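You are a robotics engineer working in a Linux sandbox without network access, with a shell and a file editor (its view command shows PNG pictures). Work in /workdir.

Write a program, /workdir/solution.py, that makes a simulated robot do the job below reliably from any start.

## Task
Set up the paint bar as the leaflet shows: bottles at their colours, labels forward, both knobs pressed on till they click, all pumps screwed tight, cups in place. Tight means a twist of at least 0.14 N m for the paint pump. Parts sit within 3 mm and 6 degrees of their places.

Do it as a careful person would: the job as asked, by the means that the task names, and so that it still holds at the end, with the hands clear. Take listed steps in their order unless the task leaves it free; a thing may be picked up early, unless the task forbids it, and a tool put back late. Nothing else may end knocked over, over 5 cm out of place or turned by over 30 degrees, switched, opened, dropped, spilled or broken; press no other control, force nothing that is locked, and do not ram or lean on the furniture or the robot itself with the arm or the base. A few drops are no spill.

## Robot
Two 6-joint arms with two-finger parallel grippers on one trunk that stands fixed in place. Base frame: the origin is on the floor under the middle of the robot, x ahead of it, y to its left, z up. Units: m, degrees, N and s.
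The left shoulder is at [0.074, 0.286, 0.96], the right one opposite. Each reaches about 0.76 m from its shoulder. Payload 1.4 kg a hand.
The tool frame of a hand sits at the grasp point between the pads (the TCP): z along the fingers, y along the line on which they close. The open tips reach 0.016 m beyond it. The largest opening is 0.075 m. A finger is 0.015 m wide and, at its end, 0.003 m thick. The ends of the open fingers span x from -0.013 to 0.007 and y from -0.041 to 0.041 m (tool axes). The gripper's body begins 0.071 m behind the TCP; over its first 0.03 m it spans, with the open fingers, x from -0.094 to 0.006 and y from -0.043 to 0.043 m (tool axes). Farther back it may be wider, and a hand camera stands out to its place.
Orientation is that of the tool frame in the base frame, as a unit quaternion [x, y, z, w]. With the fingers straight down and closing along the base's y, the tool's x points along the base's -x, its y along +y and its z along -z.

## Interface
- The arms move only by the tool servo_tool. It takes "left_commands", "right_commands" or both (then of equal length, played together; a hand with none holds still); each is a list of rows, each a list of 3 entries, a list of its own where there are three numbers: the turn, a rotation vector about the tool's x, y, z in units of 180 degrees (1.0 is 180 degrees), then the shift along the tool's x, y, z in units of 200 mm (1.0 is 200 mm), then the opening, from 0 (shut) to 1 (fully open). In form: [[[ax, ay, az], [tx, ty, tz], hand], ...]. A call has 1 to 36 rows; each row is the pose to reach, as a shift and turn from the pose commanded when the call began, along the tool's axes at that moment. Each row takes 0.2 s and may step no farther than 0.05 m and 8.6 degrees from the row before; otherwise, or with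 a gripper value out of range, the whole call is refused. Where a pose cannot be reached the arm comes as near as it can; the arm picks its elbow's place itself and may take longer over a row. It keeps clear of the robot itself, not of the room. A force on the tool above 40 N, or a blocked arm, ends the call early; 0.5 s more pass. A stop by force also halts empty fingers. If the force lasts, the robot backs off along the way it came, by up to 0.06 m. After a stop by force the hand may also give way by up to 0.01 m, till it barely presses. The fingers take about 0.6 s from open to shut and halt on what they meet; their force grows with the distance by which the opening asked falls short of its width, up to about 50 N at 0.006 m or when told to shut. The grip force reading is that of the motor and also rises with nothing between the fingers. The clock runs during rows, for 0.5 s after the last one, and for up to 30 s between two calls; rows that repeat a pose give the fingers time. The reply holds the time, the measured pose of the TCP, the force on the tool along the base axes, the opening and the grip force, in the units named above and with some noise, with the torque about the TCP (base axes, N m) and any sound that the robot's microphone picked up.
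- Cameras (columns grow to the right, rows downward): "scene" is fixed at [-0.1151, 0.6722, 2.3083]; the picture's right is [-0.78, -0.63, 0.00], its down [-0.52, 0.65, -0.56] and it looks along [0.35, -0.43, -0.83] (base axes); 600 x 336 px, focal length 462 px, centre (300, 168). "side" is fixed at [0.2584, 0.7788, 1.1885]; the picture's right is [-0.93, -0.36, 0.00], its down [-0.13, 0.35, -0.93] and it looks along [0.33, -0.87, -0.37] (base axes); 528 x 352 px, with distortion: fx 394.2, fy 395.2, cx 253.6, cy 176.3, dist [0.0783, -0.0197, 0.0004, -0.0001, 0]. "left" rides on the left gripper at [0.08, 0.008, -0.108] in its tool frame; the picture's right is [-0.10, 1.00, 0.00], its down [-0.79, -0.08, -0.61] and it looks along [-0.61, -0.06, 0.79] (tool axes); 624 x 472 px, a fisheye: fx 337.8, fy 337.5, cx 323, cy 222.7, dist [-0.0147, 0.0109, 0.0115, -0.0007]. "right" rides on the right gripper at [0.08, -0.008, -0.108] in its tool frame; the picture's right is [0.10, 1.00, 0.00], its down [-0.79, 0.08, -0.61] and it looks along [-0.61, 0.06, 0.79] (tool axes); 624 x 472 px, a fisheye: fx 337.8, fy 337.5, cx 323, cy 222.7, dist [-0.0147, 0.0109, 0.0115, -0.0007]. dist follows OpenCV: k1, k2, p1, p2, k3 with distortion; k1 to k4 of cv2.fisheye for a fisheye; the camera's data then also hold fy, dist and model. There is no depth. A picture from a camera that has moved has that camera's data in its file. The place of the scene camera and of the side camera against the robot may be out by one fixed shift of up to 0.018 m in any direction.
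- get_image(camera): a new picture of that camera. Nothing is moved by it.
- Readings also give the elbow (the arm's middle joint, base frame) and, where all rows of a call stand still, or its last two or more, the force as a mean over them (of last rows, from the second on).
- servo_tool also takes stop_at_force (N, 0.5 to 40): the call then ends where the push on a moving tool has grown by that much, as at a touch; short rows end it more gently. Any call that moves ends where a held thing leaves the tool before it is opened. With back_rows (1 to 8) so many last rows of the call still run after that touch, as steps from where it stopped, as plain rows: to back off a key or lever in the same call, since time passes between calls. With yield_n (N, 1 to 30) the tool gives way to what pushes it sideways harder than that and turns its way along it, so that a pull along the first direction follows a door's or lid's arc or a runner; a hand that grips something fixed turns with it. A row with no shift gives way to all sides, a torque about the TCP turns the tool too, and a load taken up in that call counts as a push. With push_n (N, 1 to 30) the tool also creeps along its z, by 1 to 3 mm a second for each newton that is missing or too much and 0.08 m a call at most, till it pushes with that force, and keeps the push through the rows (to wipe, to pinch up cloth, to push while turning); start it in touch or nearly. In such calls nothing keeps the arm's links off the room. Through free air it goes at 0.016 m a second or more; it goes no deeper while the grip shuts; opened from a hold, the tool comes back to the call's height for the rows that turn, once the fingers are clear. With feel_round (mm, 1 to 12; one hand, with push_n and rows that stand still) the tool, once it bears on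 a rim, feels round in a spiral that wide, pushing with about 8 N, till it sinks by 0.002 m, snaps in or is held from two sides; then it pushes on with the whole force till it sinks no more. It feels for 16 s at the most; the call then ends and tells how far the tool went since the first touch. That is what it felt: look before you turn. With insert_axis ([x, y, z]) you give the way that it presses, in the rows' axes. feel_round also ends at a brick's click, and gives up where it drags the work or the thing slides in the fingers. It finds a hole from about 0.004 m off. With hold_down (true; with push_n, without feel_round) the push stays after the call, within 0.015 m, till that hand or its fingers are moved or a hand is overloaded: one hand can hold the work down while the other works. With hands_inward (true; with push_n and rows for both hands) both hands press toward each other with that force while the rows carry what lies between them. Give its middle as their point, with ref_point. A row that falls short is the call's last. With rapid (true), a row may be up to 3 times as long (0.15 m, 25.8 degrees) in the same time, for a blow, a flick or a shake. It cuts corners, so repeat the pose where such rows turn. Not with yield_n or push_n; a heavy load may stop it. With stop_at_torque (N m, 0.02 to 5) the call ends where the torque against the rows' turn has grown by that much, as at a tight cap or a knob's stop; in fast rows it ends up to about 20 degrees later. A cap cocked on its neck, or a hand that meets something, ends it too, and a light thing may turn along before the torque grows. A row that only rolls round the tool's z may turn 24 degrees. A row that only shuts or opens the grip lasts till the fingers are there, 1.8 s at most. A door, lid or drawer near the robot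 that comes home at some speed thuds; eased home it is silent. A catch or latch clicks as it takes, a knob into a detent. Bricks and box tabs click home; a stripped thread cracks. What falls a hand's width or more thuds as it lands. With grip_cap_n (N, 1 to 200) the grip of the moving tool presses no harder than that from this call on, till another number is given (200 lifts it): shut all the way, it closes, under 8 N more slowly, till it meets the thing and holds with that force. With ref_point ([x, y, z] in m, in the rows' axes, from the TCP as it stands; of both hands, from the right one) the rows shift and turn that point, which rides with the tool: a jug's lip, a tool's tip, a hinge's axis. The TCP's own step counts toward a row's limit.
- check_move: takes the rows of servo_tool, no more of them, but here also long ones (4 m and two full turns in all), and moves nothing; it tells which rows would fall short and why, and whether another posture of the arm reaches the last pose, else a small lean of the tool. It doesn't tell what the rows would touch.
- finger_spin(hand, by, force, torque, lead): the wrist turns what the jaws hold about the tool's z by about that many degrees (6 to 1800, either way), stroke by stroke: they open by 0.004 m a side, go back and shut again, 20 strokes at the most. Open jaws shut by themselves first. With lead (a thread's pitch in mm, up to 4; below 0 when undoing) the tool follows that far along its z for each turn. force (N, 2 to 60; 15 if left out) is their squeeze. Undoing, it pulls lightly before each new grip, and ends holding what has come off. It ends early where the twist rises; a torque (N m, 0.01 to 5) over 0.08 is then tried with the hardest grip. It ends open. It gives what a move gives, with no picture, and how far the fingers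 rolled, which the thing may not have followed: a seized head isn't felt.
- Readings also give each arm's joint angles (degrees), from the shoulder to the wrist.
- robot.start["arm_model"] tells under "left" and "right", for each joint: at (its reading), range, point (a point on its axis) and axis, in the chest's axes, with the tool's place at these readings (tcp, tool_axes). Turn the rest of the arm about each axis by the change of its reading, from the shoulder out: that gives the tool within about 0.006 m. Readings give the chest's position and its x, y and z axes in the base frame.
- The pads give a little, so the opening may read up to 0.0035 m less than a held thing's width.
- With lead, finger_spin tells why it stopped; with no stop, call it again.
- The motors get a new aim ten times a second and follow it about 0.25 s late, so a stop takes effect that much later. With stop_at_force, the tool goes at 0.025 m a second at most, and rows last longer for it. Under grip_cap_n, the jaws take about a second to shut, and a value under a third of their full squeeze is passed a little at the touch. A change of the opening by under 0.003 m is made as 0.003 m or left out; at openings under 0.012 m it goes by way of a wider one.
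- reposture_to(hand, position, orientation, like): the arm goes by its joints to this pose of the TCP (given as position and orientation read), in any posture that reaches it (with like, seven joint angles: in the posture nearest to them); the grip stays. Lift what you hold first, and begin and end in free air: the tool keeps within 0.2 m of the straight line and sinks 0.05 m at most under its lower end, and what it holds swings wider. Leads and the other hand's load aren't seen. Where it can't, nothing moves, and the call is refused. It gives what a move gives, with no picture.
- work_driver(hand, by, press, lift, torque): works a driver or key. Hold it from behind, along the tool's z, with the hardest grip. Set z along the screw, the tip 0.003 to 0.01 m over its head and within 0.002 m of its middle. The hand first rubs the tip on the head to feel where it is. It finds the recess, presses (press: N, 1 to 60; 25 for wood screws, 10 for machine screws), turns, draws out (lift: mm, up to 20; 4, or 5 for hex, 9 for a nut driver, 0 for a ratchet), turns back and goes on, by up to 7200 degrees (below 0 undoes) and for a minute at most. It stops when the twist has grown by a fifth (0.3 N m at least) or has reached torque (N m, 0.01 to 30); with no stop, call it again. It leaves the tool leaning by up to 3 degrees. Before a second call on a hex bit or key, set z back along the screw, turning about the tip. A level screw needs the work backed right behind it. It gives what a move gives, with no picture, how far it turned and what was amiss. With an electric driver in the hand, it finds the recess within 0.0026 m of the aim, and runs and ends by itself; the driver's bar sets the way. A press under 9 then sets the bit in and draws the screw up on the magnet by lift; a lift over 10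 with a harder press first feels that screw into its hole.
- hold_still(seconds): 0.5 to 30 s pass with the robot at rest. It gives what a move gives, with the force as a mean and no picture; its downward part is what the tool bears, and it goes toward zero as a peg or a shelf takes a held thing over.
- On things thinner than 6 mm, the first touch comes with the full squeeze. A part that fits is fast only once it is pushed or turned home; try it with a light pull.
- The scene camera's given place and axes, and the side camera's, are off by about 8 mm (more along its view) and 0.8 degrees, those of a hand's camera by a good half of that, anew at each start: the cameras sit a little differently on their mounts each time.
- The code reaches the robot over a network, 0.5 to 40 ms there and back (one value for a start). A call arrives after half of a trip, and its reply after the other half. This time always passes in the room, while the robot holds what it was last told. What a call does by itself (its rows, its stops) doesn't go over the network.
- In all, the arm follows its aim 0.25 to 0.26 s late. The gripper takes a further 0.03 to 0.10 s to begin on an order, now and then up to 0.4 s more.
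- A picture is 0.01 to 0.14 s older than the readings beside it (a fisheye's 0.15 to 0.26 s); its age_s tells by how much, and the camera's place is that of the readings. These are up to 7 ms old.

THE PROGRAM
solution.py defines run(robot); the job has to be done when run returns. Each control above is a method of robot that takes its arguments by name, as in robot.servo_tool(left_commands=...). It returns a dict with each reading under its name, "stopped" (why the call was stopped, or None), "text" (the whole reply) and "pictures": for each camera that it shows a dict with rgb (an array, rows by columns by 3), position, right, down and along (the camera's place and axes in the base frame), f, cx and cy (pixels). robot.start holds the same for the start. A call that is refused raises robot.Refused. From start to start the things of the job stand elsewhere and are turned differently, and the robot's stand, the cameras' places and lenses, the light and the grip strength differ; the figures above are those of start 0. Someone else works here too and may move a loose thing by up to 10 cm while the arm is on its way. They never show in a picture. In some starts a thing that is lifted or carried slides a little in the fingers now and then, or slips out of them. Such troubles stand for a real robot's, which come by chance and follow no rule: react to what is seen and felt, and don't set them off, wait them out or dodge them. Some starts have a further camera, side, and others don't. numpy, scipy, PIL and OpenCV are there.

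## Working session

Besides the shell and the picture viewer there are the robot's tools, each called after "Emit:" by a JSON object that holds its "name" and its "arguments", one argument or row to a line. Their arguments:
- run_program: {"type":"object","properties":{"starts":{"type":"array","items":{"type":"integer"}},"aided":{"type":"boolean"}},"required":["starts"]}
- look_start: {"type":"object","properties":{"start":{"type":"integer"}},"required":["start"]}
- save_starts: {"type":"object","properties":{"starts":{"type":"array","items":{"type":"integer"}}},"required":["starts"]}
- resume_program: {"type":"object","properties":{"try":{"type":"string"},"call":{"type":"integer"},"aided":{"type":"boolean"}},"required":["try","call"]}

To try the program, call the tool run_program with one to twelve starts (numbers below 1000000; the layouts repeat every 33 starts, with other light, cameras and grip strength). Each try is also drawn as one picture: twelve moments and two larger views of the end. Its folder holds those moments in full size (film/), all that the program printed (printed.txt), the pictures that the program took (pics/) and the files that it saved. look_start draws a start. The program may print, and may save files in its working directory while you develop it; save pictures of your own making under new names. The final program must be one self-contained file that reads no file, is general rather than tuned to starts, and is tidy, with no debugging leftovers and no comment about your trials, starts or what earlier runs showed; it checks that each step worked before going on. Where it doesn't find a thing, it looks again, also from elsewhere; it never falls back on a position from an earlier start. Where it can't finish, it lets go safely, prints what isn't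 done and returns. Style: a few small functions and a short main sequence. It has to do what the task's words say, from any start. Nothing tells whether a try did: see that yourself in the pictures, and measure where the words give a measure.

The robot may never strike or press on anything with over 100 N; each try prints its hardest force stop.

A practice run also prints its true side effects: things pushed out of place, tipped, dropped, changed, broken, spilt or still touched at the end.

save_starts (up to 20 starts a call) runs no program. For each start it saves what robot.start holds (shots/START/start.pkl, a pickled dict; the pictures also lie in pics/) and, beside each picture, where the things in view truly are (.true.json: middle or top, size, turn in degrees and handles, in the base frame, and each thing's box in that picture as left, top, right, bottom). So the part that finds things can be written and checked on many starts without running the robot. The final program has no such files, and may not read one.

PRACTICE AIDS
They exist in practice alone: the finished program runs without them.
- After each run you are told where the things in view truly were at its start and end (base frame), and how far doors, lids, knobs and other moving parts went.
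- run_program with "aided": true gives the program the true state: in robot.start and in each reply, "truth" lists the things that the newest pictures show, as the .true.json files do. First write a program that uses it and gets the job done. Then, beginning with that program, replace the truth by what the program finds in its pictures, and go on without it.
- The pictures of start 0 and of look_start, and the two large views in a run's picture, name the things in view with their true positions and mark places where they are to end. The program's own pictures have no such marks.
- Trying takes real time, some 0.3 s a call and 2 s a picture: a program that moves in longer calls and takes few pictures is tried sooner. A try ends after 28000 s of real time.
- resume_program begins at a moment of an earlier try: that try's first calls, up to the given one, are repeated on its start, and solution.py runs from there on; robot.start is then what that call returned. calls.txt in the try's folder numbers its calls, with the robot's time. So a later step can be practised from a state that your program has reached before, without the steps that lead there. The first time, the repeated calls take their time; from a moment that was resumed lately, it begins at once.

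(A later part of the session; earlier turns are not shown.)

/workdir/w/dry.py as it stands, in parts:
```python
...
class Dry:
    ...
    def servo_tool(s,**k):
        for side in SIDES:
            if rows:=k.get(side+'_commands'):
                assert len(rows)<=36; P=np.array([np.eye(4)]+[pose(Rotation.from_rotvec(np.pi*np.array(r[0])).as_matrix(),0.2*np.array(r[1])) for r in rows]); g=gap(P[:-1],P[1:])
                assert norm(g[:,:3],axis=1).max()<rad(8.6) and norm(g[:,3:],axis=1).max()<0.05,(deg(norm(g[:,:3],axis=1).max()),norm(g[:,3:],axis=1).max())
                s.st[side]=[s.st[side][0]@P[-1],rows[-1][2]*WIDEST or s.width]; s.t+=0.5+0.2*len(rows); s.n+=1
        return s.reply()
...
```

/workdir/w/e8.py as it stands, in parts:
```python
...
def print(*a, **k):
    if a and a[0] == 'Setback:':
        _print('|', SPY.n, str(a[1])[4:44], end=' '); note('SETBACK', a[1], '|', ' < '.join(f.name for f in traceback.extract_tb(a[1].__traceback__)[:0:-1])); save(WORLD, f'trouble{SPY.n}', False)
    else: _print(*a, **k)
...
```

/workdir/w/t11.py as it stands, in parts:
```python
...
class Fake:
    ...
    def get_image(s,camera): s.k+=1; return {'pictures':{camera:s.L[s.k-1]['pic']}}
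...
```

View /workdir/w/a.png

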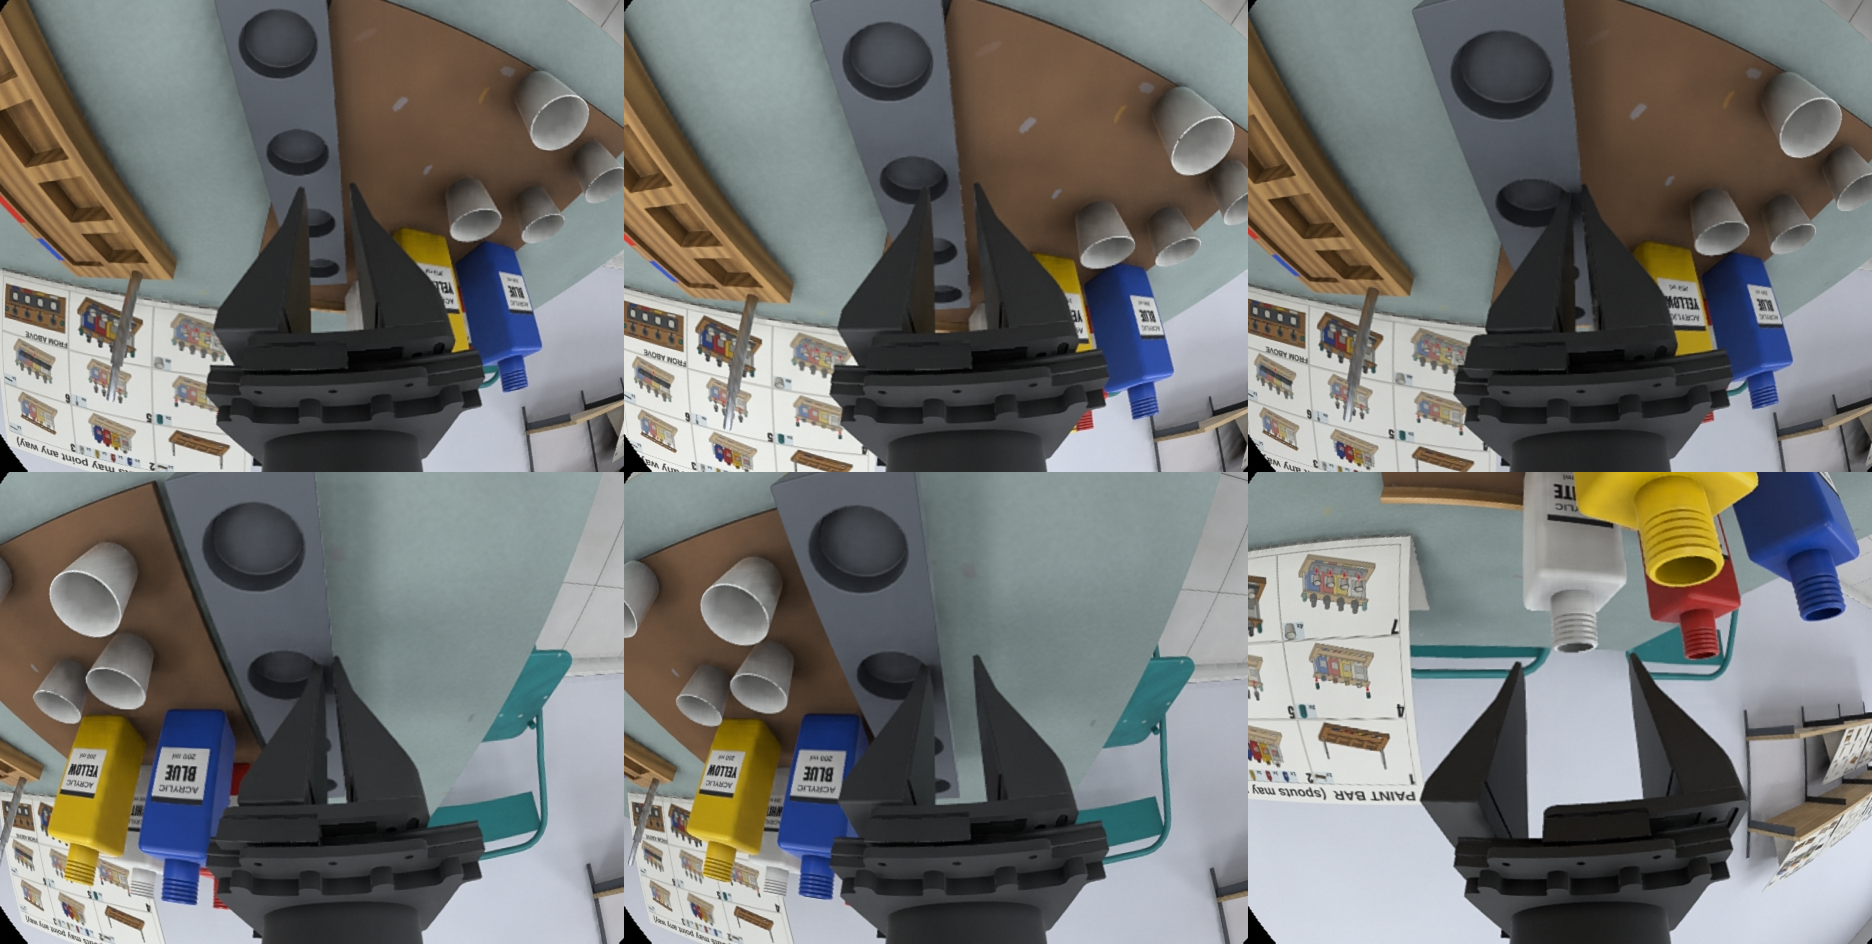

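```bash
cd /workdir; cat w/e3.py; cat w/build.py; grep -h -i "rail" runs/032_start13*/log.txt | head -40 | cut -c1-220; grep -n "RAIL" src/*.py
```

```text
_take = take
def take(world, plan, thing, *h):
    note('take', thing.name, plan.arm.side, 'cost %.1f tilt %.0f w %.0f' % (plan.cost, deg(np.arccos(-(thing.pose @ plan.grip['pose'])[2, 2])), 1e3 * plan.grip['width']), 'signs', thing.signs[:4]); _take(world, plan, thing, *h); note('width %.1f' % (1e3 * plan.arm.width), true_of(world, thing))
_print = print
def print(*a, **k):
    if a and a[0] == 'Setback:':
        _print('|', SPY.n, str(a[1])[4:44], end=' '); note('SETBACK', a[1], '|', ' < '.join(f.name for f in traceback.extract_tb(a[1].__traceback__)[:0:-1])); save(WORLD, f'trouble{SPY.n}', False)
    else: _print(*a, **k)
_survey = survey
def survey(world):
    _survey(world); m = [(n, k.number - len(world.named(n))) for n, k in KINDS.items() if len(world.named(n)) < k.number]; note('missing', m)
    if m: print('missing', m, end=' ')
def run(robot):
    global WORLD
    WORLD = world = begin(robot); ok = True
    if not world.things:
        ok = persist(world, survey); save(world, 'survey')
    for _ in range(len(SEATS) + 3):
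        if not ok or not undone(world): break
        seat = undone(world)[0]; k = [each is seat for each in SEATS].index(True)
        if not (ok := persist(world, install, seat)): break
        note('done', true_of(world, occupant(world, seat))); save(world, f'{seat.name}{k}')
    persist(world, free_hands); save(world, 'end')
    print('\nundone', [seat.name for seat in SEATS if not is_done(world, seat)], 'cpu %.0f' % time.process_time())
import glob, re
def source(upto='99'): return ''.join(open(f).read() for f in sorted(glob.glob('/workdir/src/*.py')) if f.split('/')[-1][:2]<=upto)
if __name__=='__main__':
    import sys
    s=source()
    if sys.argv[1]!='final': s='''__name__ = 'sol'
import sys
class _M:
    def __getattr__(s, n):
        if n not in globals(): raise AttributeError(n)
        return globals()[n]
sys.modules['sol'] = _M()
'''+s+open('/workdir/w/h.py').read()+open(sys.argv[1]).read()
    else:
        s = re.sub(r'(?m)^ +note\(.*\n', '', s).rstrip('\n') + '\n'
        assert 'note(' not in s and 'true_of' not in s
    compile(s,'solution.py','exec'); open('/workdir/solution.py','w').write(s)
#  take rail left cost 3.9 tilt 45 w 32 signs [0.]
#  take rail left cost 4.7 tilt 15 w 6 signs [0.]
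#  [rail11] call 1356 t=1905 cpu=164
#  take rail left cost 3.6 tilt 45 w 32 signs [0.]
#  [rail11] call 1461 t=2040 cpu=217
#  take rail left cost 3.7 tilt 30 w 6 signs [0.]
#  [rail11] call 1330 t=1773 cpu=144
#  take rail left cost 1.3 tilt 2 w 46 signs [0.]
#  take rail left cost 3.4 tilt 30 w 6 signs [0.]
#  [rail11] call 1374 t=1889 cpu=139
#  take rail left cost 3.5 tilt 45 w 32 signs [0.]
#  take rail right cost 4.3 tilt 15 w 6 signs [0.]
#  [rail11] call 1428 t=2003 cpu=156
#  take rail left cost 2.2 tilt 29 w 6 signs [0.]
#  take rail left cost 4.1 tilt 30 w 6 signs [0.]
#  [rail11] call 1922 t=2826 cpu=331
#  take rail left cost 3.5 tilt 15 w 6 signs [0.]
#  [rail11] call 1395 t=2014 cpu=145
#  take rail left cost 3.9 tilt 45 w 32 signs [0.]
#  [rail11] call 1470 t=2074 cpu=193
#  take rail left cost 3.8 tilt 45 w 32 signs [0.]
#  [rail11] call 1345 t=1926 cpu=146
#  take rail left cost 2.6 tilt 15 w 6 signs [0.]
#  take rail left cost 5.3 tilt 30 w 6 signs [0.]
#  [rail11] call 1254 t=1858 cpu=168
src/20_shapes.py:153:RAIL = Shape([Prism("slate", 260, 46, 0, 16, crisp=True)], [rod(None, 34, 16, 16, x) for x in STATIONS])
src/25_kinds.py:26:    "rail": Kind(RAIL, 1, [turns(36, 180) @ STANDING], ((0, 0, 16), "slate"), 900, 0.35, 1.5, (-0.15, 0.6), 1.0),
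src/65_grips.py:58:    "rail": usable(RAIL, grips((0, 0, 10), 4, 46, 66, (0, 180), (0, 15, 30, 45), final=False),
```

```bash
cd /workdir; cat src/75_looking.py src/90_main.py src/68_seats.py src/25_kinds.py
```

```text
# ---------------------------------------------------------------- getting about and looking

# Postures from which the hands' cameras survey the table: azimuth, reach, height, tilt, roll. The last is for rest.
SURVEY = ((10, 0.27, 1.03, 14, -10), (-20, 0.27, 1.03, 14, 10), (-50, 0.27, 1.03, 14, -35), (-50, 0.4, 1.04, 25, -10),
          (-20, 0.4, 1.04, 25, -35), (10, 0.4, 1.04, 25, 25), (40, 0.4, 1.04, 25, 55), (40, 0.27, 1.03, 14, 20))


def posture(arm, azimuth, reach, height, tilt, roll):
    azimuth, roll = SIDES[arm.side] * rad([azimuth, roll])
    p = shoulder(arm.side) * (1, 1, 0) + (reach * np.cos(azimuth), reach * np.sin(azimuth), height)
    return inverse(arm.side, tool_pose(p, azimuth, rad(tilt), roll))


def travel(world, arm, goal):
    if abs(goal - arm.joints.q).max() < 0.02:
        return
    router = Router(world, arm, (arm.joints.q, goal), arm.load, arm.load and arm.as_held())
    if not (legs := router.route()):
        raise NoWay(f"the {arm.side} arm finds no free way")
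    for leg in router.ease(legs) if router.level and router.margin > 0.015 else legs:
        arm.follow(leg, 0.025 if router.level else 0.04)


def park(world, *arms):
    for arm in arms:
        if not arm.load:
            travel(world, arm, posture(arm, *SURVEY[-1]))


def set_fingers(world, arm, opening):
    """Opens or shuts the empty fingers, away from anything that they might touch."""
    if abs(opening - arm.opening) > 0.001:
        widths = np.linspace(arm.width, opening, 5)
        if clearance(world.obstacles(arm), *arm.balls(np.tile(arm.joints.q, (5, 1)), widths)).min() < 0.01:
            park(world, arm)
        arm.grip(opening)


def tour(world, arm):
    """Views of the table from the survey's postures, each time somewhat others."""
    set_fingers(world, arm, WIDEST)
    views = []
    for stop in SURVEY:
        varied = posture(arm, *stop + world.rng.uniform((-12, -0.02, -0.04, 0, -25), (12, 0.08, 0, 9, 25)))
        usual = not world.base or arm.joints.room(varied) < 0.05 or clearance(world.obstacles(arm), *arm.balls(varied)).min() < 0.02
        if go_to_any(world, arm, [posture(arm, *stop)] if usual else [varied, posture(arm, *stop)]):
            views.append(world.snap(arm))
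    park(world, arm)
    return views


def survey(world):
    """Looks the table over and finds the things that are not known. Where one is missing, it looks at the likeliest places from close by."""
    free = [arm for arm in world.arms if not arm.load]
    park(world, *free)
    views = [view for arm in world.arms for view in (tour(world, arm) if arm in free else [world.snap(arm)])]
    world.find_all(views)
    for _ in range(3):
        if not world.leads:
            return
        for points in world.leads[:6]:
            arm = free[-1] if points[0, 1] < 0 else free[0]
            side = unit(world.rng.normal(size=3) * 0.3 - UP)
            go_to_see(world, arm, points, world.solids(*world.arms), lambda sights, distances: 6 * distances - 2 * sights @ side)
            views.append(world.snap(arm))
            park(world, arm)
        world.find_all(views)


def go_to_any(world, arm, qs):
    """Goes to the first of the postures that it finds a way to. Tells whether it did."""
    for q in qs:
        try:
            travel(world, arm, q)
            return True
        except NoWay:
            continue
    return False


def go_to_see(world, arm, points, solids, liking, other_qs=()):
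    go_to_any(world, arm, viewpoints(world, arm, points, solids, liking, other_qs)[:3])


def examine(world, thing):
    """Looks at a thing from close by, from further sides while it is not clear which way round it lies.
    Tells whether it was seen well."""
    arm = world.arms[int(thing.middle[1] < 0)]
    park(world, world.other(arm))
    earlier = np.zeros((1, 3))
    for _ in range(4):
        faces = thing.doubtful_faces

        def liking(sights, distances):
            return 6 * distances + np.maximum(sights @ earlier.T - 0.6, 0).max(1) * 5 + (3 * (sights @ faces.T).min(1) if len(faces) else 0)

        go_to_see(world, arm, apply(thing.pose, thing.shape.skin), world.solids(thing, *world.arms), liking)
        proved = thing in world.look(arm, *filter(None, (thing.parent, thing)))
        thing.orient()
        earlier = np.r_[earlier, [unit(thing.middle - arm.camera.pose[:3, 3])]]
        if proved and not len(thing.doubtful_faces):
            return True
    return False


def watch(world, arm, points, tools, earlier):
    """Brings the other arm's camera to where it sees these points across the first one's line of sight and
    across the earlier ones, and leaves the first arm room for these poses."""
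    watcher, eyes = world.other(arm), np.array([arm.camera.pose[:3, 3], *earlier])
    taken = unit((points.mean(0) - eyes) * (1, 1, 0.3))

    def liking(sights, distances):
        return 5 * distances + abs(sights @ taken.T) @ np.r_[0.8, np.full(len(earlier), 2)] + 3 * abs(sights[:, 2] + 0.7)

    set_fingers(world, watcher, WIDEST)
    go_to_see(world, watcher, points, world.solids(watcher, arm.load, world.base), liking, arm.joints.solve(tools))
    return watcher.camera.pose[:3, 3]


# ---------------------------------------------------------------- when something has gone wrong

def draw_clear(world, arm):
    """Raises the load straight up till it is free of the other things."""
    thing = arm.load
    raised = shifted(thing.pose, np.outer(np.arange(0, 0.13, 0.01), UP))
    free = clearance(world.solids(thing, *world.arms), apply(raised, thing.shape.skin)).min(1) > 0.005
    arm.glide_towards(raised[free.argmax()] @ inv(thing.local), 0.01)


def seek_dropped(world, arm):
    """Looks whether what has left the hand is still there, or has dropped into the seat under it."""
    thing = arm.load
    let_go(arm, WIDEST / 2)
    for place in (world.base.pose @ nearest_place(world, seat, thing.pose) for seat in SEATS if seat.name == thing.name):
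        if norm((place - thing.pose)[:2, 3]) < 0.012:
            thing.put(None, place, thing.play(2))
    thing.lost = thing not in world.look(arm, thing)


def check_load(world, arm):
    """Where the load is not seen where it is thought to be, it is sought where it was gripped."""
    thing = arm.load
    if thing not in look_at_load(world, arm) and world.setbacks > 1:
        thing.put(arm.joints, arm.pose @ inv(arm.hold["pose"]), thing.play(4))
        thing.trust(0.1)
        look_at_load(world, arm)
    draw_clear(world, arm)


def take_stock(world):
    """Gets the hands clear, and looks the table over anew."""
    for arm in world.arms:
        if arm.load:
            arm.pause(8)  # Emptied fingers take a while to shut.
        if arm.load and arm.width < 0.002:
            seek_dropped(world, arm)
        elif arm.load:
            check_load(world, arm)
        elif clearance(world.obstacles(arm), *arm.balls()).min() < 0.003:
            arm.back_off()
    survey(world)


def persist(world, step, *arguments):
    """Does a step. After a setback, or a reckoning that comes to nothing, it takes stock and tries again. Tells whether it was done."""
    world.tried = []
    for world.setbacks in range(9):
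        try:
            if world.setbacks:
                take_stock(world)
            step(world, *arguments)
            return True
        except (Trouble, ArithmeticError, IndexError, ValueError) as trouble:
            print("Setback:", trouble)
    return False


# ---------------------------------------------------------------- the job

def is_done(world, seat):
    thing = occupant(world, seat)
    return bool(thing) and (thing.fast or seat.name not in FASTEN)


def install(world, seat):
    if not any(thing.parent is world.base for thing in world.things):
        place_base(world)
    if not occupant(world, seat):
        insert(world, fetch(world, seat), seat)
    if not is_done(world, seat):
        FASTEN[seat.name](world, occupant(world, seat))


def undone(world):
    return [seat for seat in SEATS if not is_done(world, seat)]


def run(robot):
    world = World(robot)
    if persist(world, survey):
        for _ in range(len(SEATS) + 3):
            if not undone(world) or not persist(world, install, undone(world)[0]):
                break
    persist(world, free_hands)
    names = [seat.name for seat in undone(world)]
    print("Not done: " + ", ".join(names) if names else "The paint bar is set up.")
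# Where each thing belongs on the base: its poses there, the mouths that it passes on its way in, the highest first,
# and how far over its place it may be let go. A square thing is hooked in by a corner, and drawn aside with a force (N).
# A mouth tells how far over its place the thing is there, the point that enters first (from the thing's origin, in the
# base's axes), and the play.
Seat = namedtuple("Seat", "name poses mouths proud draw", defaults=[0.0042, 0.0])
Mouth = namedtuple("Mouth", "rim foot play", defaults=[0.0015])
STATION_XS, POST_XS, BACK_Y, FRONT_Y = (np.array(mm) / 1e3 for mm in (STATIONS, POSTS, BACK_ROW, FRONT_ROW))
SEATS = (
    *[Seat(colour, at([x], BACK_Y, 0.008), [Mouth(0.016, (0.024, -0.024, 0))], 0.0053, 1.0) for colour, x in zip(COLOURS, STATION_XS)],
    Seat("plate", at(0, BACK_Y, 0.1175) @ turns(2), [Mouth(0.0335, (0, 0, 0))], 0.011),
    *[Seat("knob", at(x, BACK_Y, 0.1415) @ turns(36), [Mouth(0.024, (0, 0, -0.0145))], 0.008) for x in POST_XS],
    *[Seat("pump", at(x, BACK_Y, 0.1447) @ turns(36), [Mouth(0.107, (0, 0, -0.1075), 0.004), Mouth(0.0085, (0, 0, -0.009))]) for x in STATION_XS],
    Seat("rail", at(0, FRONT_Y, 0.018) @ turns(2), [Mouth(0.006, (0.13, -0.023, 0))], draw=2.5),
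    *[Seat("cup", at(x, FRONT_Y, 0.023) @ turns(12), [Mouth(0.011, (0, 0, 0))], 0.009) for x in STATION_XS[::-1]],
)
PARTS = {seat.name for seat in SEATS}


def turns(count, span=360):
    return at(yaw=rad(span) * np.arange(count) / count)


def lying(z, lean=90):
    return pose(rot(1, rad(lean)), (0, 0, z))


# A kind of thing: how many there are, groups of poses in which it may rest (but for x and y), a point that
# shows a telling paint, how many places to try, the edge support that proves it, how far it may lean
# (degrees), how far to the left of the base it is laid out, its weight (N), and how it may lie after a fall.
Kind = namedtuple("Kind", "shape number rests key seeds proof lean sides weight fallen", defaults=[0.0, []])
TABLE, TRAY_TOP = 0.74, 0.746
STANDING = at(z=0.743)
TOPPLING = (*COLOURS, "cup")
PERCHES = (0.012, 0.024, 0.038, 0.12, 0.14)
LEFT, RIGHT, MIDDLE = (0.0, 0.62), (-0.62, -0.08), (-0.25, 0.25)
KINDS = {
    "base": Kind(BASE, 1, [turns(72) @ at(z=TABLE)], ((33, -59, 24), "red"), 250, 0.4, 0.05, MIDDLE, 6.0),
    "left tray": Kind(TRAY, 1, [turns(1) @ at(z=TABLE)], ((0, 0, 6), "tray"), 2000, 0.2, 0.05, (0.15, 0.5)),
    "right tray": Kind(TRAY, 1, [turns(1) @ at(z=TABLE)], ((0, 0, 6), "tray"), 2000, 0.2, 0.05, (-0.5, -0.15)),
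    "rack": Kind(RACK, 1, [turns(36, 180) @ at(z=TRAY_TOP)], ((0, 0, 105), "wood"), 1200, 0.33, 0.2, RIGHT),
    **{colour: Kind(BOTTLES[colour], 1, [turns(6, 90) @ STANDING], ((0, 0, 80), colour), 1500 if colour == "white" else 200, 0.3, 0.5, LEFT,
                    2.7, [turns(24) @ lying(TABLE + 0.026 * np.sin(rad(lean)), lean) for lean in (90, 65, 45, 25)]) for colour in COLOURS[::-1]},
    "plate": Kind(PLATE, 1, [turns(36, 180) @ at(z=0.753)], ((0, 0, 8), "wood"), 1500, 0.35, 1, RIGHT, 0.5, [turns(36, 180) @ STANDING]),
    "rail": Kind(RAIL, 1, [turns(36, 180) @ STANDING], ((0, 0, 16), "slate"), 900, 0.35, 1.5, (-0.15, 0.6), 1.0),
    "leaflet": Kind(LEAFLET, 1, [turns(1) @ lying(TABLE, -65)], ((10, 0, 0), "white"), 2000, 0.2, 4, MIDDLE),
    "cup": Kind(CUP, 4, [turns(1) @ STANDING], ((0, 0, 20), "cup"), 3000, 0.4, 3, LEFT,
                0.0, [turns(12) @ lying(0.758, 82), turns(1) @ lying(0.775, 180)]),
    "knob": Kind(KNOB, 2, [turns(9, 180) @ lying(0.754), turns(1) @ at(z=0.76)], ((0, 0, 0), "teal"), 150, 0.5, 2, RIGHT),
    "pump": Kind(PUMP, 4, [turns(36) @ lying(0.76), turns(1) @ at(z=0.86), turns(6) @ lying(0.856, 15)], ((0, 0, 0), "black"), 500, 0.33, 5, RIGHT,
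                 0.25, [turns(24) @ lying(z, lean) for z, lean in ((0.76, 110), (0.77, 135), (0.78, 70), (0.81, 50), (0.83, 30))]),
}
```

```bash
cd /workdir; cat > solution.py <<'E'
import numpy as np
def run(robot):
    o=[20/75]
    def go(rows, **k):
        r=robot.servo_tool(left_commands=[[list(np.array(a)/180.), list(np.array(t)/200.), o[0]] for a,t in rows], **k)
        return r
    def line(a=(0,0,0),t=(0,0,0),n=4):
        r=go([(np.array(a)*s,np.array(t)*s) for s in np.linspace(0,1,n+1)[1:]]+[(a,t)])
        return r
    def see(tag):
        r0=go([((0,0,0),(0,0,0))]*3)
        r=robot.get_image(camera='left')
        tr=[t for t in r.get('truth',[]) if 'rail' in str(t.get('name',''))]
        print(tag, r0['left_position'], r0['left_width'], r0['left_contact_force'], r0['left_ft_torque'], r0['stopped'], str(tr)[:200])
        return tr
    print(robot.start['left_position'], robot.start['left_width'], robot.start['left_grasp_force'])
    go([((0,0,0),(0,0,0))], grip_cap_n=200)
    line(t=(0,0,-40),n=3); see('backed')
    line(t=(0,0,42)); 
    for a in (6,-12,6): line(a=(0,a,0),n=3)
    line(t=(0,0,-42)); see('rocked y')
    line(t=(0,0,42)); 
    for a in (12,-24,12): line(a=(a,0,0),n=4)
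    line(t=(0,0,-42)); see('rocked x')
    line(t=(0,0,42)); 
    o[0]=0; go([((0,0,0),(0,0,0))], grip_cap_n=10); o[0]=20/75; go([((0,0,0),(0,0,0))], grip_cap_n=200)
    line(t=(0,0,-42)); see('regrip')
E
cat runs/037_start150/printed.txt; ls runs/037_start150/film; tail -3 runs/037_start150/calls.txt
```

```text
The paint bar is set up.
00_0s.png
01_46s.png
02_119s.png
03_195s.png
04_303s.png
05_466s.png
06_650s.png
07_847s.png
08_1047s.png
09_1294s.png
10_1597s.png
11_1903s.png
1346 1896.3 s get_image
1347 1899.0 s servo_tool
1348 1903.3 s servo_tool
```

Emit:
{"name": "resume_program", "arguments": {
  "try": "037_start151",
  "call": 70,
  "aided": true
}}

```text
start 151: the program ran to its end; ended at 128 s after 24 calls; force stops 0; side effects: none; picture: runs/038_start151/film.png
truly, at the start (base frame, m): paint bar base middle [0.502, -0.093, 0.816], turned 18.0 degrees; white paint bottle middle [0.625, 0.225, 0.814], turned -85.0 degrees; portion cup middle [0.448, 0.296, 0.762], turned 176.0 degrees; yellow paint bottle middle [0.535, 0.225, 0.814], turned -94.0 degrees; portion cup middle [0.46, 0.233, 0.762], turned -90.0 degrees; red paint bottle middle [0.625, 0.313, 0.814], turned -87.0 degrees; portion cup middle [0.39, 0.313, 0.762], turned -90.0 degrees; blue paint bottle middle [0.535, 0.313, 0.814], turned -96.0 degrees; portion cup middle [0.367, 0.228, 0.762], turned -169.0 degrees; neck plate middle [0.502, -0.32, 0.758], turned -2.0 degrees; cup rail middle [0.477, 0.117, 0.754], turned 21.0 degrees; paint pump middle [0.354, -0.551, 0.755], turned -104.0 degrees; paint pump middle [0.458, -0.419, 0.761], turned 70.0 degrees; paint pump middle [0.544, -0.443, 0.761], turned 2.0 degrees; paint pump middle [0.653, -0.445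, 0.77], turned -92.0 degrees; post knob middle [0.394, -0.385, 0.761], turned -92.0 degrees
truly, at the end (base frame, m): paint bar base middle [0.502, -0.093, 0.816], turned 18.0 degrees; white paint bottle middle [0.625, 0.225, 0.814], turned -85.0 degrees; portion cup middle [0.448, 0.296, 0.762], turned 176.0 degrees; yellow paint bottle middle [0.535, 0.225, 0.814], turned -94.0 degrees; portion cup middle [0.46, 0.233, 0.762], turned -90.0 degrees; red paint bottle middle [0.625, 0.313, 0.814], turned -87.0 degrees; portion cup middle [0.39, 0.313, 0.762], turned -90.0 degrees; blue paint bottle middle [0.535, 0.313, 0.814], turned -96.0 degrees; portion cup middle [0.367, 0.228, 0.762], turned -169.0 degrees; neck plate middle [0.502, -0.32, 0.758], turned -2.0 degrees; cup rail middle [0.485, 0.394, 0.748], turned -1.0 degrees; paint pump middle [0.354, -0.551, 0.755], turned -104.0 degrees; paint pump middle [0.458, -0.419, 0.761], turned 70.0 degrees; paint pump middle [0.544, -0.443, 0.761], turned 2.0 degrees; paint pump middle [0.653, -0.445, 0.77], turned -92.0 degrees; post knob middle [0.394, -0.385, 0.761], turned -92.0 degrees
[0.4428, 0.414, 0.7654] 0.0049 54.1
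backed [0.4332, 0.4128, 0.7925] 0.0199 [0.4, 0.6, -2.2] [0.06, 0.05, -0.02] None [{'name': 'cup rail', 'centre': [0.47, 0.387, 0.775], 'size': [0.26, 0.046, 0.016], 'yaw': 0.0, 'tilt': 1, 'foot_top_z': [0.765, 0.784]}]
rocked y [0.4385, 0.4121, 0.7951] 0.0199 [1.4, 0.1, -0.5] [-0.03, 0.01, -0.03] None [{'name': 'cup rail', 'centre': [0.483, 0.391, 0.748], 'size': [0.26, 0.046, 0.016], 'yaw': -2.0, 'tilt': 0, 'foot_top_z': [0.74, 0.756]}]
rocked x [0.4396, 0.412, 0.7955] 0.0199 [0.9, -1.0, -0.2] [0.03, 0.01, 0.01] None [{'name': 'cup rail', 'centre': [0.484, 0.392, 0.748], 'size': [0.26, 0.046, 0.016], 'yaw': -2.0, 'tilt': 0, 'foot_top_z': [0.74, 0.756]}]
regrip [0.4391, 0.4119, 0.7975] 0.02 [1.0, 0.3, -0.7] [0.0, 0.01, 0.02] None [{'name': 'cup rail', 'centre': [0.485, 0.394, 0.748], 'size': [0.26, 0.046, 0.016], 'yaw': -1.0, 'tilt': 0, 'foot_top_z': [0.74, 0.756]}]
```

```bash
cd /workdir; cat src/60_world.py
```

```text
# ---------------------------------------------------------------- the world as the robot knows it

class Thing(Frame):
    def __init__(self, belief, name, T, cov):
        super().__init__(belief, None, T, cov)
        self.name, self.kind, self.shape = name, KINDS[name], KINDS[name].shape
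        self.signs, self.missed, self.lost = np.zeros(len(SIGNS[name][0]) if name in SIGNS else 1), False, False
        self.snug, self.fast = False, False

    @property
    def middle(self):
        return apply(self.pose, self.shape.centre)

    @property
    def in_doubt(self):
        """Whether it may have left its seat: it is small, nothing holds it there, and it was missed."""
        return self.missed and (self.name == "cup" or self.name in ("knob", "pump") and not self.fast)

    def play(self, slip):
        """The doubt that comes of a slip by so many millimetres: any way in a hand, else on its floor."""
        half, axes = self.shape.half, np.kron(np.eye(2), self.pose[:3, :3])
        if isinstance(self.parent, Joints) or self.name in ("knob", "pump") or self.name in PARTS and lean(self.pose) > 0.5:
            return axes @ spread(slip * np.minimum(0.04 / np.sqrt(half @ half - half ** 2), 1), slip) @ axes.T
        return spread(slip * min(0.04 / norm(half), 1) * np.array([0.1, 0.1, 1]), slip * np.array([1, 1, 0.1]))

    def proved_by(self, found):
        """Less proof is asked of a thing that is felt between the fingers."""
        proof = self.kind.proof * (0.8 if isinstance(self.parent, Joints) else 1)
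        return found.count and found.support > proof + 0.5 / np.sqrt(found.count)

    def read_signs(self, view, others):
        """Gathers signs of which way round it lies."""
        if self.name in SIGNS:
            ways, signs = SIGNS[self.name]
            self.signs = self.signs + signs(view, self.pose @ ways, others)

    @property
    def doubtful_faces(self):
        """While it is not clear which way round it lies: the sides from which that can be seen."""
        if self.name not in SIGNS:
            return np.zeros((0, 3))
        likely = SIGNS[self.name][0][self.signs > self.signs.max() - 0.5]
        return (self.pose @ likely)[:, :3, :3] @ FACES[self.name] if np.ptp(likely, axis=0).max() > 0.9 else np.zeros((0, 3))

    def trust(self, most):
        """Lets the signs gathered so far count this much at most."""
        self.signs = self.signs * most / max(self.signs.max(), most)

    def orient(self):
        """Takes the likeliest way round."""
        if best := np.argmax(self.signs):
            self.local, self.signs = self.local @ SIGNS[self.name][0][best], np.roll(self.signs, -best)


class World:
    def __init__(self, robot):
        self.belief, self.known, self.edge, self.rng = Belief(), [], 0.2, np.random.default_rng(0)
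        self.base, self.surveys, self.setbacks, self.leads, self.tried = None, 0, 0, [], []
        self.arms = [Arm(robot, self.belief, side) for side in SIDES]
        for arm in self.arms:
            self.gauge_fingers(arm.snap(robot.start["pictures"][arm.side]))

    @property
    def things(self):
        """The things whose places are known."""
        return [each for each in self.known if not each.lost and not (each.parent and each.parent is self.base and self.base.lost)]

    def riders(self, name):
        """The shapes that go along with a thing of this kind, and their poses on it."""
        return [(each.shape, each.local) for each in self.known if name == "base" and each.parent and each.parent is self.base]

    def named(self, *names):
        return [thing for thing in self.things if thing.name in names]

    def other(self, arm):
        return self.arms[arm is self.arms[0]]

    def solids(self, *without):
        """Shapes and poses of the things and arms."""
        return [(each.shape, each.pose) for each in self.things if each not in without] + [
            (Balls(*arm.balls()), np.eye(4)) for arm in self.arms if arm not in without]

    def obstacles(self, *without):
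        """While a tall thing may stand anywhere, the table counts as being as high as that."""
        top = TABLE if len(self.named("base", *COLOURS)) == 5 else 0.9
        return self.solids(*without) + [(TRUNK, np.eye(4)), (TABLE_TOP, at(self.edge, 0, top))]

    def floor(self, points):
        """The height of the tray or table under the points."""
        trays = [(abs(apply(inv(tray.pose), points)[..., :2]) < TRAY.half[:2]).all(-1) for tray in self.named("left tray", "right tray")]
        return np.where(np.any(trays, 0), TRAY_TOP, TABLE)

    def snap(self, arm):
        view = arm.snap()
        view.screens = self.solids(arm, *self.things)
        return view

    def gauge_fingers(self, view):
        """Learns from a view where the fingers are against the camera."""
        arm = view.arm
        view.camera, free, view.free = arm.camera.pose, view.free, np.ones_like(view.free)
        slope = arm.joints.slope(arm.pose[:3, 3]) - arm.camera.slope(arm.pose[:3, 3])
        doubt = self.belief.doubt(slope) + spread(0.05, 0.2)
        self.belief.absorb(slope, doubt, fit(view, Fingers(arm.width), arm.pose, doubt))
        view.free = free

    def match(self, view, thing, slips=(0,)):
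        """Fits a thing to a view, and corrects all that is believed if it is there.
        With slips, it is tried whether it fits better for having moved by about so many millimetres."""
        eye = view.arm.camera
        view.camera = eye.pose
        slope = thing.slope(thing.pose[:3, 3]) - eye.slope(thing.pose[:3, 3])
        depth = np.r_[0, 0, 0, thing.middle - eye.pose[:3, 3]] * 0.00025 / np.median(thing.shape.half)
        doubt = self.belief.doubt(slope) + spread(0.04, 0.15) + np.outer(depth, depth)
        others = view.screens + self.solids(thing, *self.arms)
        fits = [fit(view, thing.shape, thing.pose, doubt + thing.play(slip), others) for slip in slips]
        best = np.argmax([each.support - (0.04 + 0.2 / np.sqrt(each.count + 1) + 2 / (each.count + 1)) * rank for rank, each in enumerate(fits)])
        if thing.proved_by(fits[best]):
            thing.loosen(thing.play(slips[best]))
            self.belief.absorb(slope, doubt + thing.play(slips[best]), fits[best])
            view.camera = eye.pose
            thing.read_signs(view, others)
        return fits[best]

    def ground(self, thing):
        """Takes it that a thing which seems to sink into the floor, or to float just over it, rests on it."""
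        for _ in range(2):
            points = apply(thing.pose, thing.shape.skin)
            heights = points[:, 2] - self.floor(points)
            if heights.min() < 0.002:
                slope, weights = thing.slope(points[heights.argmin()]), np.eye(6)[5] / 0.0005 ** 2
                self.belief.absorb(slope, self.belief.doubt(slope), Fit(None, np.diag(weights), -weights * heights.min(), 1, 1))

    def look(self, arm, *things):
        """Takes a picture and fits these things to it, then the other parts near by. Gives those that it proves."""
        view, near = self.snap(arm), arm.camera.pose[:3, 3]
        others = [each for each in self.named(*PARTS) if each not in things and norm(each.middle - near) < (0.3 if each.parent else 0.4)]
        proved = []
        for thing in (*things, *others):
            found = self.match(view, thing, (0,) if thing not in things else (0, 2) if thing.parent is self.base else (0, 3, 10))
            if thing.proved_by(found):
                proved.append(thing)
            if found.count > 25:
                thing.missed = found.support < 0.6 * thing.kind.proof
        return proved

    def recall(self, views, things=()):
        """Goes through earlier views again, with what has been learnt since. Gives the fits."""
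        fits = []
        for view in views:
            joints = view.arm.joints
            now = joints.q, joints.lag
            joints.stand_at(view.q, view.lag)
            fits += [self.match(view, thing, (0, 3)) for thing in things]
            view.camera, eye = view.arm.camera.pose, view.arm.camera.pose[:3, 3]
            view.doubt = self.belief.doubt(view.arm.camera.slope(eye) - sum(base.slope(eye) for base in self.named("base")))
            joints.stand_at(*now)
        return fits

    def best_views(self, views, shape, T, others, count):
        """The views that show most of a shape, nearness counted in."""
        points = apply(T, shape.skin[::1 + len(shape.skin) // 24])
        worths = [view.sees(points, view.screens + others).mean() / norm(view.camera[:3, 3] - points.mean(0)) ** 2 for view in views]
        return [views[k] for k in np.argsort(worths)[:-count - 1:-1] if worths[k] > 1]

    def weigh(self, views, name, T):
        """Refines a hunch in the views that show it best. Gives the evidence for it, its pose and doubt."""
        kind, others, evidence = KINDS[name], self.solids(*self.arms), 0.0
        shift, turn, tilt = 6 + 60 * norm(kind.shape.half), 3 + 0.2 / norm(kind.shape.half), slant(name, T)
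        if name in COLOURS and not perched(name, T):
            T = shifted(T, UP * (self.floor(T[:3, 3]) - apply(T, kind.shape.skin)[:, 2].min()))
        hunch = Thing(Belief(), name, T, spread((tilt, tilt, turn), (shift, shift, min(4, 2 * tilt + 0.2))))
        for rank, view in enumerate(self.best_views(views, kind.shape, T, others, 4)):
            lever = np.eye(6)
            lever[3:, :3] = np.cross(np.eye(3), T[:3, 3] - view.camera[:3, 3]).T
            doubt = hunch.belief.cov + lever @ view.doubt @ lever.T + spread(0.1, 0.5)
            riders = [(shape, hunch.pose @ local) for shape, local in self.riders(name)]
            found = fit(view, kind.shape, hunch.pose, doubt, view.screens + others + riders)
            if hunch.proved_by(found):
                hunch.belief.absorb(np.eye(6), doubt, found)
            evidence += (found.support - kind.proof) * np.sqrt(found.count)
            if rank and evidence < 0:
                break
        return evidence, hunch.pose, hunch.belief.cov

    def lost(self, name):
        return [each for each in self.known if each.name == name and each.lost]

    def guesses(self, views, name, spots, count):
        """Poses to try for a missing thing. One that was lost may still be there, or have fallen over or onto something."""
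        kind, lost = KINDS[name], self.lost(name)
        groups = [(rests, spots) for rests in kind.rests + kind.fallen * bool(lost)]
        if lost and name in PARTS:
            near = spots[cdist(spots, [each.middle[:2] for each in lost]).min(1) < 0.16]
            groups += [(shifted(rests, UP * height), near) for rests, _ in groups for height in PERCHES]
        return [each.pose for each in lost] + [T for group in groups for T in hunches(views, name, *group, count, self.riders(name))]

    def verdicts(self, views, name, guesses):
        """The guesses weighed, the best first, but for those that run into known things."""
        shape = KINDS[name].shape
        weighed = [self.weigh(views, name, T) for T in guesses if self.vacant(shape, T, 0.008)]
        return sorted((each for each in weighed if self.vacant(shape, each[1], 0.004)), key=lambda each: -each[0])

    def search(self, views, name, area):
        """Adds the things of a kind that the views show within the area (x0, x1, y0, y1) and that are not known yet.
        If one is still missing, the best guesses and some blind spots are kept as leads."""
        kind, known = KINDS[name], -1
        while known < (known := len(self.named(name))) < kind.number:
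            spots = np.stack(grid(np.arange(*area[:2], 0.005), np.arange(*area[2:], 0.005)), 1)
            for twin in self.named(name):
                spots = spots[norm(spots - twin.pose[:2, 3], axis=1) > 0.022]
            for view in views if self.surveys else ():
                view.explain([(LIP if "tray" in each.name else each.shape, each.pose) for each in self.things if each is not self.base])
            verdicts = self.verdicts(views, name, self.guesses(views, name, spots, 3 + 2 * (kind.number - known)))
            if self.lost(name) and name in TOPPLING:
                verdicts += self.verdicts(views, name, [way for _, T, _ in verdicts[:3] for way in lookalikes(name, T)])
                verdicts.sort(key=lambda each: -each[0])
            for evidence, T, cov in verdicts:
                if len(self.named(name)) < kind.number and evidence > max(1.5, 0.7 * verdicts[0][0]) and self.vacant(kind.shape, T, 0.004):
                    self.adopt(views, name, T, 4 * cov)
            if known == len(self.named(name)) and name in PARTS:
                self.leads += [apply(T, kind.shape.skin) for _, T, _ in verdicts[:2]] + self.blind_spots(views, name, 2)

    def blind_spots(self, views, name, count):
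        """Patches that the views show poorly, near where a thing of this kind was lost or is laid out."""
        lost, others = self.lost(name), self.solids(*self.arms)
        home = lost[0].middle if lost else (0.55, self.base.pose[1, 3] + np.mean(KINDS[name].sides))
        points = np.c_[self.rng.normal((np.clip(home[0], 0.35, 0.65), home[1]), 0.1, (120, 2)), np.full(120, TRAY_TOP + 0.012)]
        points = points[(points[:, 0] > self.edge) & (points[:, 0] < 0.76) & (clearance(others, points) > 0.003)]
        worths = sum(view.sees(points, view.screens + others) / norm(view.camera[:3, 3] - points, axis=1) ** 4 for view in views)
        worst = distinct(pose(p=points), -worths, count, 0.15, 1)
        return [points[norm(points - points[k], axis=1) < 0.05] for k in worst]

    def adopt(self, views, name, T, cov):
        """Believes in a new thing, or in a lost one at its new place."""
        if not self.lost(name):
            self.known.append(Thing(self.belief, name, T, cov))
            self.known[-1].lost = True
        thing = min(self.lost(name), key=lambda each: norm(each.pose[:3, 3] - T[:3, 3]))
        thing.put(None, T, cov)
        thing.signs, thing.missed, thing.lost, thing.fast = 0 * thing.signs, False, False, False
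        self.base = self.base or thing
        self.recall(self.best_views(views, thing.shape, T, self.solids(thing, *self.arms), 7), [thing])
        thing.orient()
        if name in PARTS:
            self.ground(thing)
        thing.lost = not self.vacant(thing.shape, thing.pose, 0.006, thing)

    def verify(self, views, thing):
        """Gives a thing up for lost if views that should show it do not."""
        fits = self.recall(self.best_views(views, thing.shape, thing.pose, self.solids(thing, *self.arms), 4), [thing])
        thing.missed = False
        thing.lost = sum(each.count for each in fits) > 40 and sum((each.support - 0.8 * thing.kind.proof) * each.count for each in fits) < 0

    def vacant(self, shape, T, depth, itself=None):
        """Whether a shape would stand free of the known things, but for this depth."""
        cores = apply(T, np.array([np.r_[s.middle, (s.z0 + s.z1) / 2] for s in shape.solids]))
        points = np.r_[apply(T, shape.skin), cores]
        return all(thing.shape.distance(apply(inv(thing.pose), points)).min() > -depth
                   for thing in self.things if "tray" not in thing.name and thing.name != "rack" and itself not in (thing, thing.parent or thing))

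    def find_all(self, views):
        """Checks what is known against a survey's views, and seeks what is missing.
        The base comes first, for it tells where the cameras truly were."""
        self.leads = []
        for view in views:
            view.table = np.median(view.arm.tables, 0)
        self.recall(views)
        central = sorted(views, key=lambda view: norm(view.pixels(np.array([0.5, 0.0, TABLE])) - (320, 100)))
        for thing in self.named("base"):
            self.verify(views, thing)
        for view in central:
            self.search([view], "base", (0.25, 0.8, -0.4, 0.5))
        if not self.named("base"):
            raise Trouble("the base is not to be seen")
        self.recall(central, [self.base])
        self.recall(views)
        for thing in self.named(*PARTS, "rack"):
            if not thing.parent or thing.parent is self.base and thing.in_doubt:
                self.verify(views, thing)
        if not self.surveys:
            xs = np.arange(0.1, 0.5, 0.004)
            shares = agreement(views, np.stack(grid(xs, np.linspace(-0.5, 0.5, 60), [TABLE]), 1), PAINT["table"]).reshape(len(xs), -1).mean(1)
            self.edge = xs[np.argmax(shares > shares.max() / 2)]
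        for name, kind in KINDS.items():
            if len(self.named(name)) < kind.number:
                self.recall(views)
                sides = (-0.7, 0.7) if self.surveys and name in PARTS else kind.sides
                self.search(views, name, (self.edge, 0.85, *self.base.pose[1, 3] + np.array(sides)))
        for rack in self.lost("rack"):  # Its last place is still best kept clear of.
            rack.lost = False
        self.surveys += 1
```

```bash
cd /workdir; cat w/h.py; cat w/t113.py; python - <<'E'
L=[l.split() for l in open('runs/037_start150/calls.txt')]
import glob
P=sorted((int(x.split('/')[-1].split('_')[0]),x.split('_')[-1][0]) for x in glob.glob('runs/037_start150/pics/*.png') if not x.split('/')[-1].startswith('000'))
G=[l for l in L if l[3]=='get_image']
print(len(P),len(G))
print(' '.join('p%d%s/c%s/%s'%(p[0],p[1],g[0],g[1].split('.')[0]) for p,g in zip(P,G) if 900<float(g[1])<1560))
E
```

```text
# ---- dev harness
import os, pickle, time, sys, traceback
np.set_printoptions(suppress=True, linewidth=170, precision=1)
for _v in list(globals().values()):
    if isinstance(_v, type) and _v.__module__ == '<run_path>': _v.__module__ = 'sol'
START = int(os.getcwd().split('start')[-1].split('_')[0])
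class Spy:
    def __init__(s, robot, n=0): s.r, s.start, s.n, s.t, s.truth, s.f = robot, robot.start, n, robot.start.get('t', 0), robot.start.get('truth', []), open('log.txt', 'w')
    def __getattr__(s, name):
        if name == 'Refused': return s.r.Refused
        def call(**k):
            r = getattr(s.r, name)(**k); s.n += 1; s.t = r.get('t', s.t); s.last = r
            if r.get('truth'): s.truth = r['truth']
            side = 'left' if 'left_commands' in k or k.get('hand') == 'left' else 'right'
            if name == 'servo_tool': FR.append((side, k[side + '_commands'], read_tool(r, side), r.get('stopped'), r[side + '_contact_force'], r[side + '_ft_torque'], dict(CTX)))
            if name == 'get_image': s.f.write(f"{s.n} pic {k['camera']}\n")
            else:
                extra = ' '.join(l for l in r['text'].split('\n') if l and not l.startswith(('left', 'right', 'chest', 't:', 'truth', '{', ' ', 'stopped')))[:400]
                s.f.write(f"{s.n} t={s.t:.1f} {name[:6]} {side[0]} rows={len(k.get(side + '_commands', []))} {({a: b for a, b in k.items() if 'commands' not in a}) or ''} p={1e3 * np.array(r[side + '_position'])} F={r[side + '_contact_force']} M={r[side + '_ft_torque']} w={1e3 * r[side + '_width']:.1f} {(r.get('stopped') or '')[:70]} {extra}\n")
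            s.f.flush(); return r
        return call
def say(*a):
    print(*a); SPY.f.write('## ' + ' '.join(map(str, a)) + '\n')
def note(*a): SPY.f.write('#  ' + ' '.join(map(str, a)) + '\n')
def save(world, tag, loud=True):
    for a in world.arms: a.robot = None
    pickle.dump((world, SPY.n), open(f'ck_{tag}.pkl', 'wb'))
    for a in world.arms: a.robot = SPY
    pickle.dump(FR, open('fr.pkl', 'wb')); note(f'[{tag}] call {SPY.n} t={SPY.t:.0f} cpu={time.process_time():.0f}')
    if loud: print(f'{tag[:2]}{SPY.n}', end=' ')
def begin(robot):
    """A fresh world, or the one saved at the moment that is resumed (named in /workdir/w/resume.txt)."""
    global SPY
    if robot.start.get('t', 0) < 1:
        SPY = Spy(robot); FR.append({s: read_tool(robot.start, s) for s in SIDES}); return World(SPY)
    class U(pickle.Unpickler):
        def find_class(s, m, n): return globals()[n] if n in globals() and not m.startswith(('numpy', 'scipy')) else super().find_class(m, n)
    world, n = U(open(dict(l.split() for l in open('/workdir/w/resume.txt'))[str(START)], 'rb')).load(); SPY = Spy(robot, n)
    world.tried = []; [setattr(a, "stops", np.zeros((0, 6))) for a in world.arms]
    for a in world.arms: a.robot = SPY
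    for t in world.known: t.kind = KINDS[t.name]; t.shape = t.kind.shape
    return world
def true_of(world, thing):
    """The truth entry nearest to a thing, and the belief's error against the base (mm, base axes)."""
    B = [t for t in SPY.truth if 'base' in t['name']]
    m = [t for t in SPY.truth if thing.name in t['name'] and (thing.name != 'cup' or 'rail' not in t['name'])]
    if not B or not m: return None
    TB = at(*B[0]['centre'][:2], B[0]['foot_top_z'][0], rad(B[0]['yaw'])); mine = apply(inv(world.base.pose), thing.middle)
    t = min(m, key=lambda t: norm(apply(inv(TB), np.array(t['centre'])) - mine)); c = apply(inv(TB), np.array(t['centre']))
    return f"{thing.name} true {1e3 * c} yaw {wrap(t['yaw'] - B[0]['yaw'], 360):.0f} tilt {t['tilt']} z {t['foot_top_z']} | mine {1e3 * mine} yaw {deg(heading(inv(world.base.pose) @ thing.pose)):.1f} tilt {deg(lean(thing.pose)):.1f}"
_match, _look, FOUND = World.match, World.look, []
def _m(self, view, thing, slips=(0,)):
    global VIEW; VIEW = view; before = thing.pose; f = _match(self, view, thing, slips); FOUND.append((thing, f, before)); return f
def _l(self, arm, *things):
    FOUND.clear(); state = pickle.dumps([(t.name, t.pose, self.belief.doubt(t.slope(t.pose[:3, 3]) - arm.camera.slope(t.pose[:3, 3]))) for t in self.things]); r = _look(self, arm, *things); v = VIEW
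    pickle.dump((v.rgb, v.free, v.dist, v.focal, v.middle, v.table, v.camera, [(t.name, t.pose) for t in self.things], state, [(b.centres, b.radii) for b, _ in v.screens], arm.pose, arm.width), open(f'v_{SPY.n}.pkl', 'wb'))
    note('look', SPY.n, arm.side[0], ' '.join('%s %.2f/%d%s(%.0f)' % (t.name[:3], f.support, f.count, '' if t.proved_by(f) else '!', 1e3 * norm(gap(b, f.pose)[3:])) for t, f, b in FOUND if f.count and (t in things or t.missed or t.parent)))
    return r
World.match, World.look = _m, _l
_follow, FR, CTX = Arm.follow, [], {}
def _f(self, path, pace=0.04, push=None, spot=None):
    CTX.update(load=self.load and (self.load.name, self.load.local), push=push, aim=path[-1]); n = SPY.n
    try: _follow(self, path, pace, push, spot)
    finally:
        CTX.clear(); g = gap(forward(self.side, path[-1]), forward(self.side, self.joints.q))
        if SPY.n > n: SPY.f.seek(SPY.f.tell() - 1); SPY.f.write(f" err={1e3 * g[3:]} {deg(norm(g[:3])):.1f} {'' if push is None else 'P%s' % push}\n")
Arm.follow = _f
import glob,re,sys
for f in sorted(glob.glob(f'/workdir/runs/{sys.argv[1]}_start*/log.txt')):
    out=[]; tot=0; last=0; print(f.split('/')[3])
    for l in open(f,errors='ignore'):
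        if m:=re.match(r'#  stroke (\w)\w+ (\d+) w ([\d.]+) ([\d.]+)',l): tot+=last; last=0; head=f'|{m[1]}{float(m[4]):.0f}N'
        if m:=re.match(r'#  turned (\d+) twist \[(.*?)\]',l):
            last=int(m[1]); t=[float(x) for x in m[2].split(',')]
            if t[0]>0.13 or out: out.append(f'{head} {tot+last}:{100*sum(t)/len(t):.0f}'); head=''
        if 'SETBACK' in l and out: out.append('!'+l.split('|')[0].split()[-1][:4] if 'left the tool' not in l else '!left')
        if l.startswith('#  [pump'): print('   ',' '.join(out)); out=[]; tot=last=0
263 263
p699r/c647/904 p705r/c653/912 p707l/c655/912 p710r/c658/914 p712l/c660/915 p717r/c665/922 p719l/c667/923 p726r/c674/930 p728l/c676/931 p732l/c680/934 p739r/c686/947 p742r/c689/949 p757r/c704/975 p760r/c707/978 p778l/c724/1009 p781l/c727/1011 p798l/c744/1040 p801l/c747/1042 p817r/c762/1072 p820r/c765/1074 p839r/c783/1104 p843r/c787/1107 p859r/c803/1129 p863r/c807/1140 p867r/c811/1143 p873r/c817/1149 p877r/c821/1154 p883r/c827/1160 p887r/c830/1162 p892r/c835/1173 p896r/c839/1175 p902r/c845/1181 p907r/c850/1192 p913r/c856/1200 p915l/c858/1201 p918r/c861/1203 p920l/c863/1204 p926r/c869/1211 p928l/c871/1212 p937r/c879/1232 p939l/c881/1233 p943l/c885/1236 p949r/c891/1248 p952r/c894/1250 p968r/c910/1281 p974r/c915/1295 p978r/c919/1298 p985r/c926/1304 p991r/c932/1315 p997r/c938/1320 p1001r/c942/1325 p1005r/c946/1331 p1008r/c949/1334 p1012r/c953/1339 p1016r/c957/1342 p1021r/c962/1347 p1025r/c966/1354 p1029r/c970/1361 p1032l/c972/1362 p1035r/c975/1364 p1037l/c977/1365 p1040r/c980/1367 p1042l/c982/1368 p1049r/c989/1377 p1051l/c991/1378 p1062r/c1002/1402 p1064l/c1004/1402 p1068l/c1008/1406 p1074r/c1014/1418 p1078r/c1018/1421 p1091r/c1030/1443 p1094r/c1033/1445 p1111r/c1050/1477 p1114r/c1053/1479 p1132r/c1071/1510 p1136r/c1075/1513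 p1154r/c1092/1548 p1158r/c1096/1551
```

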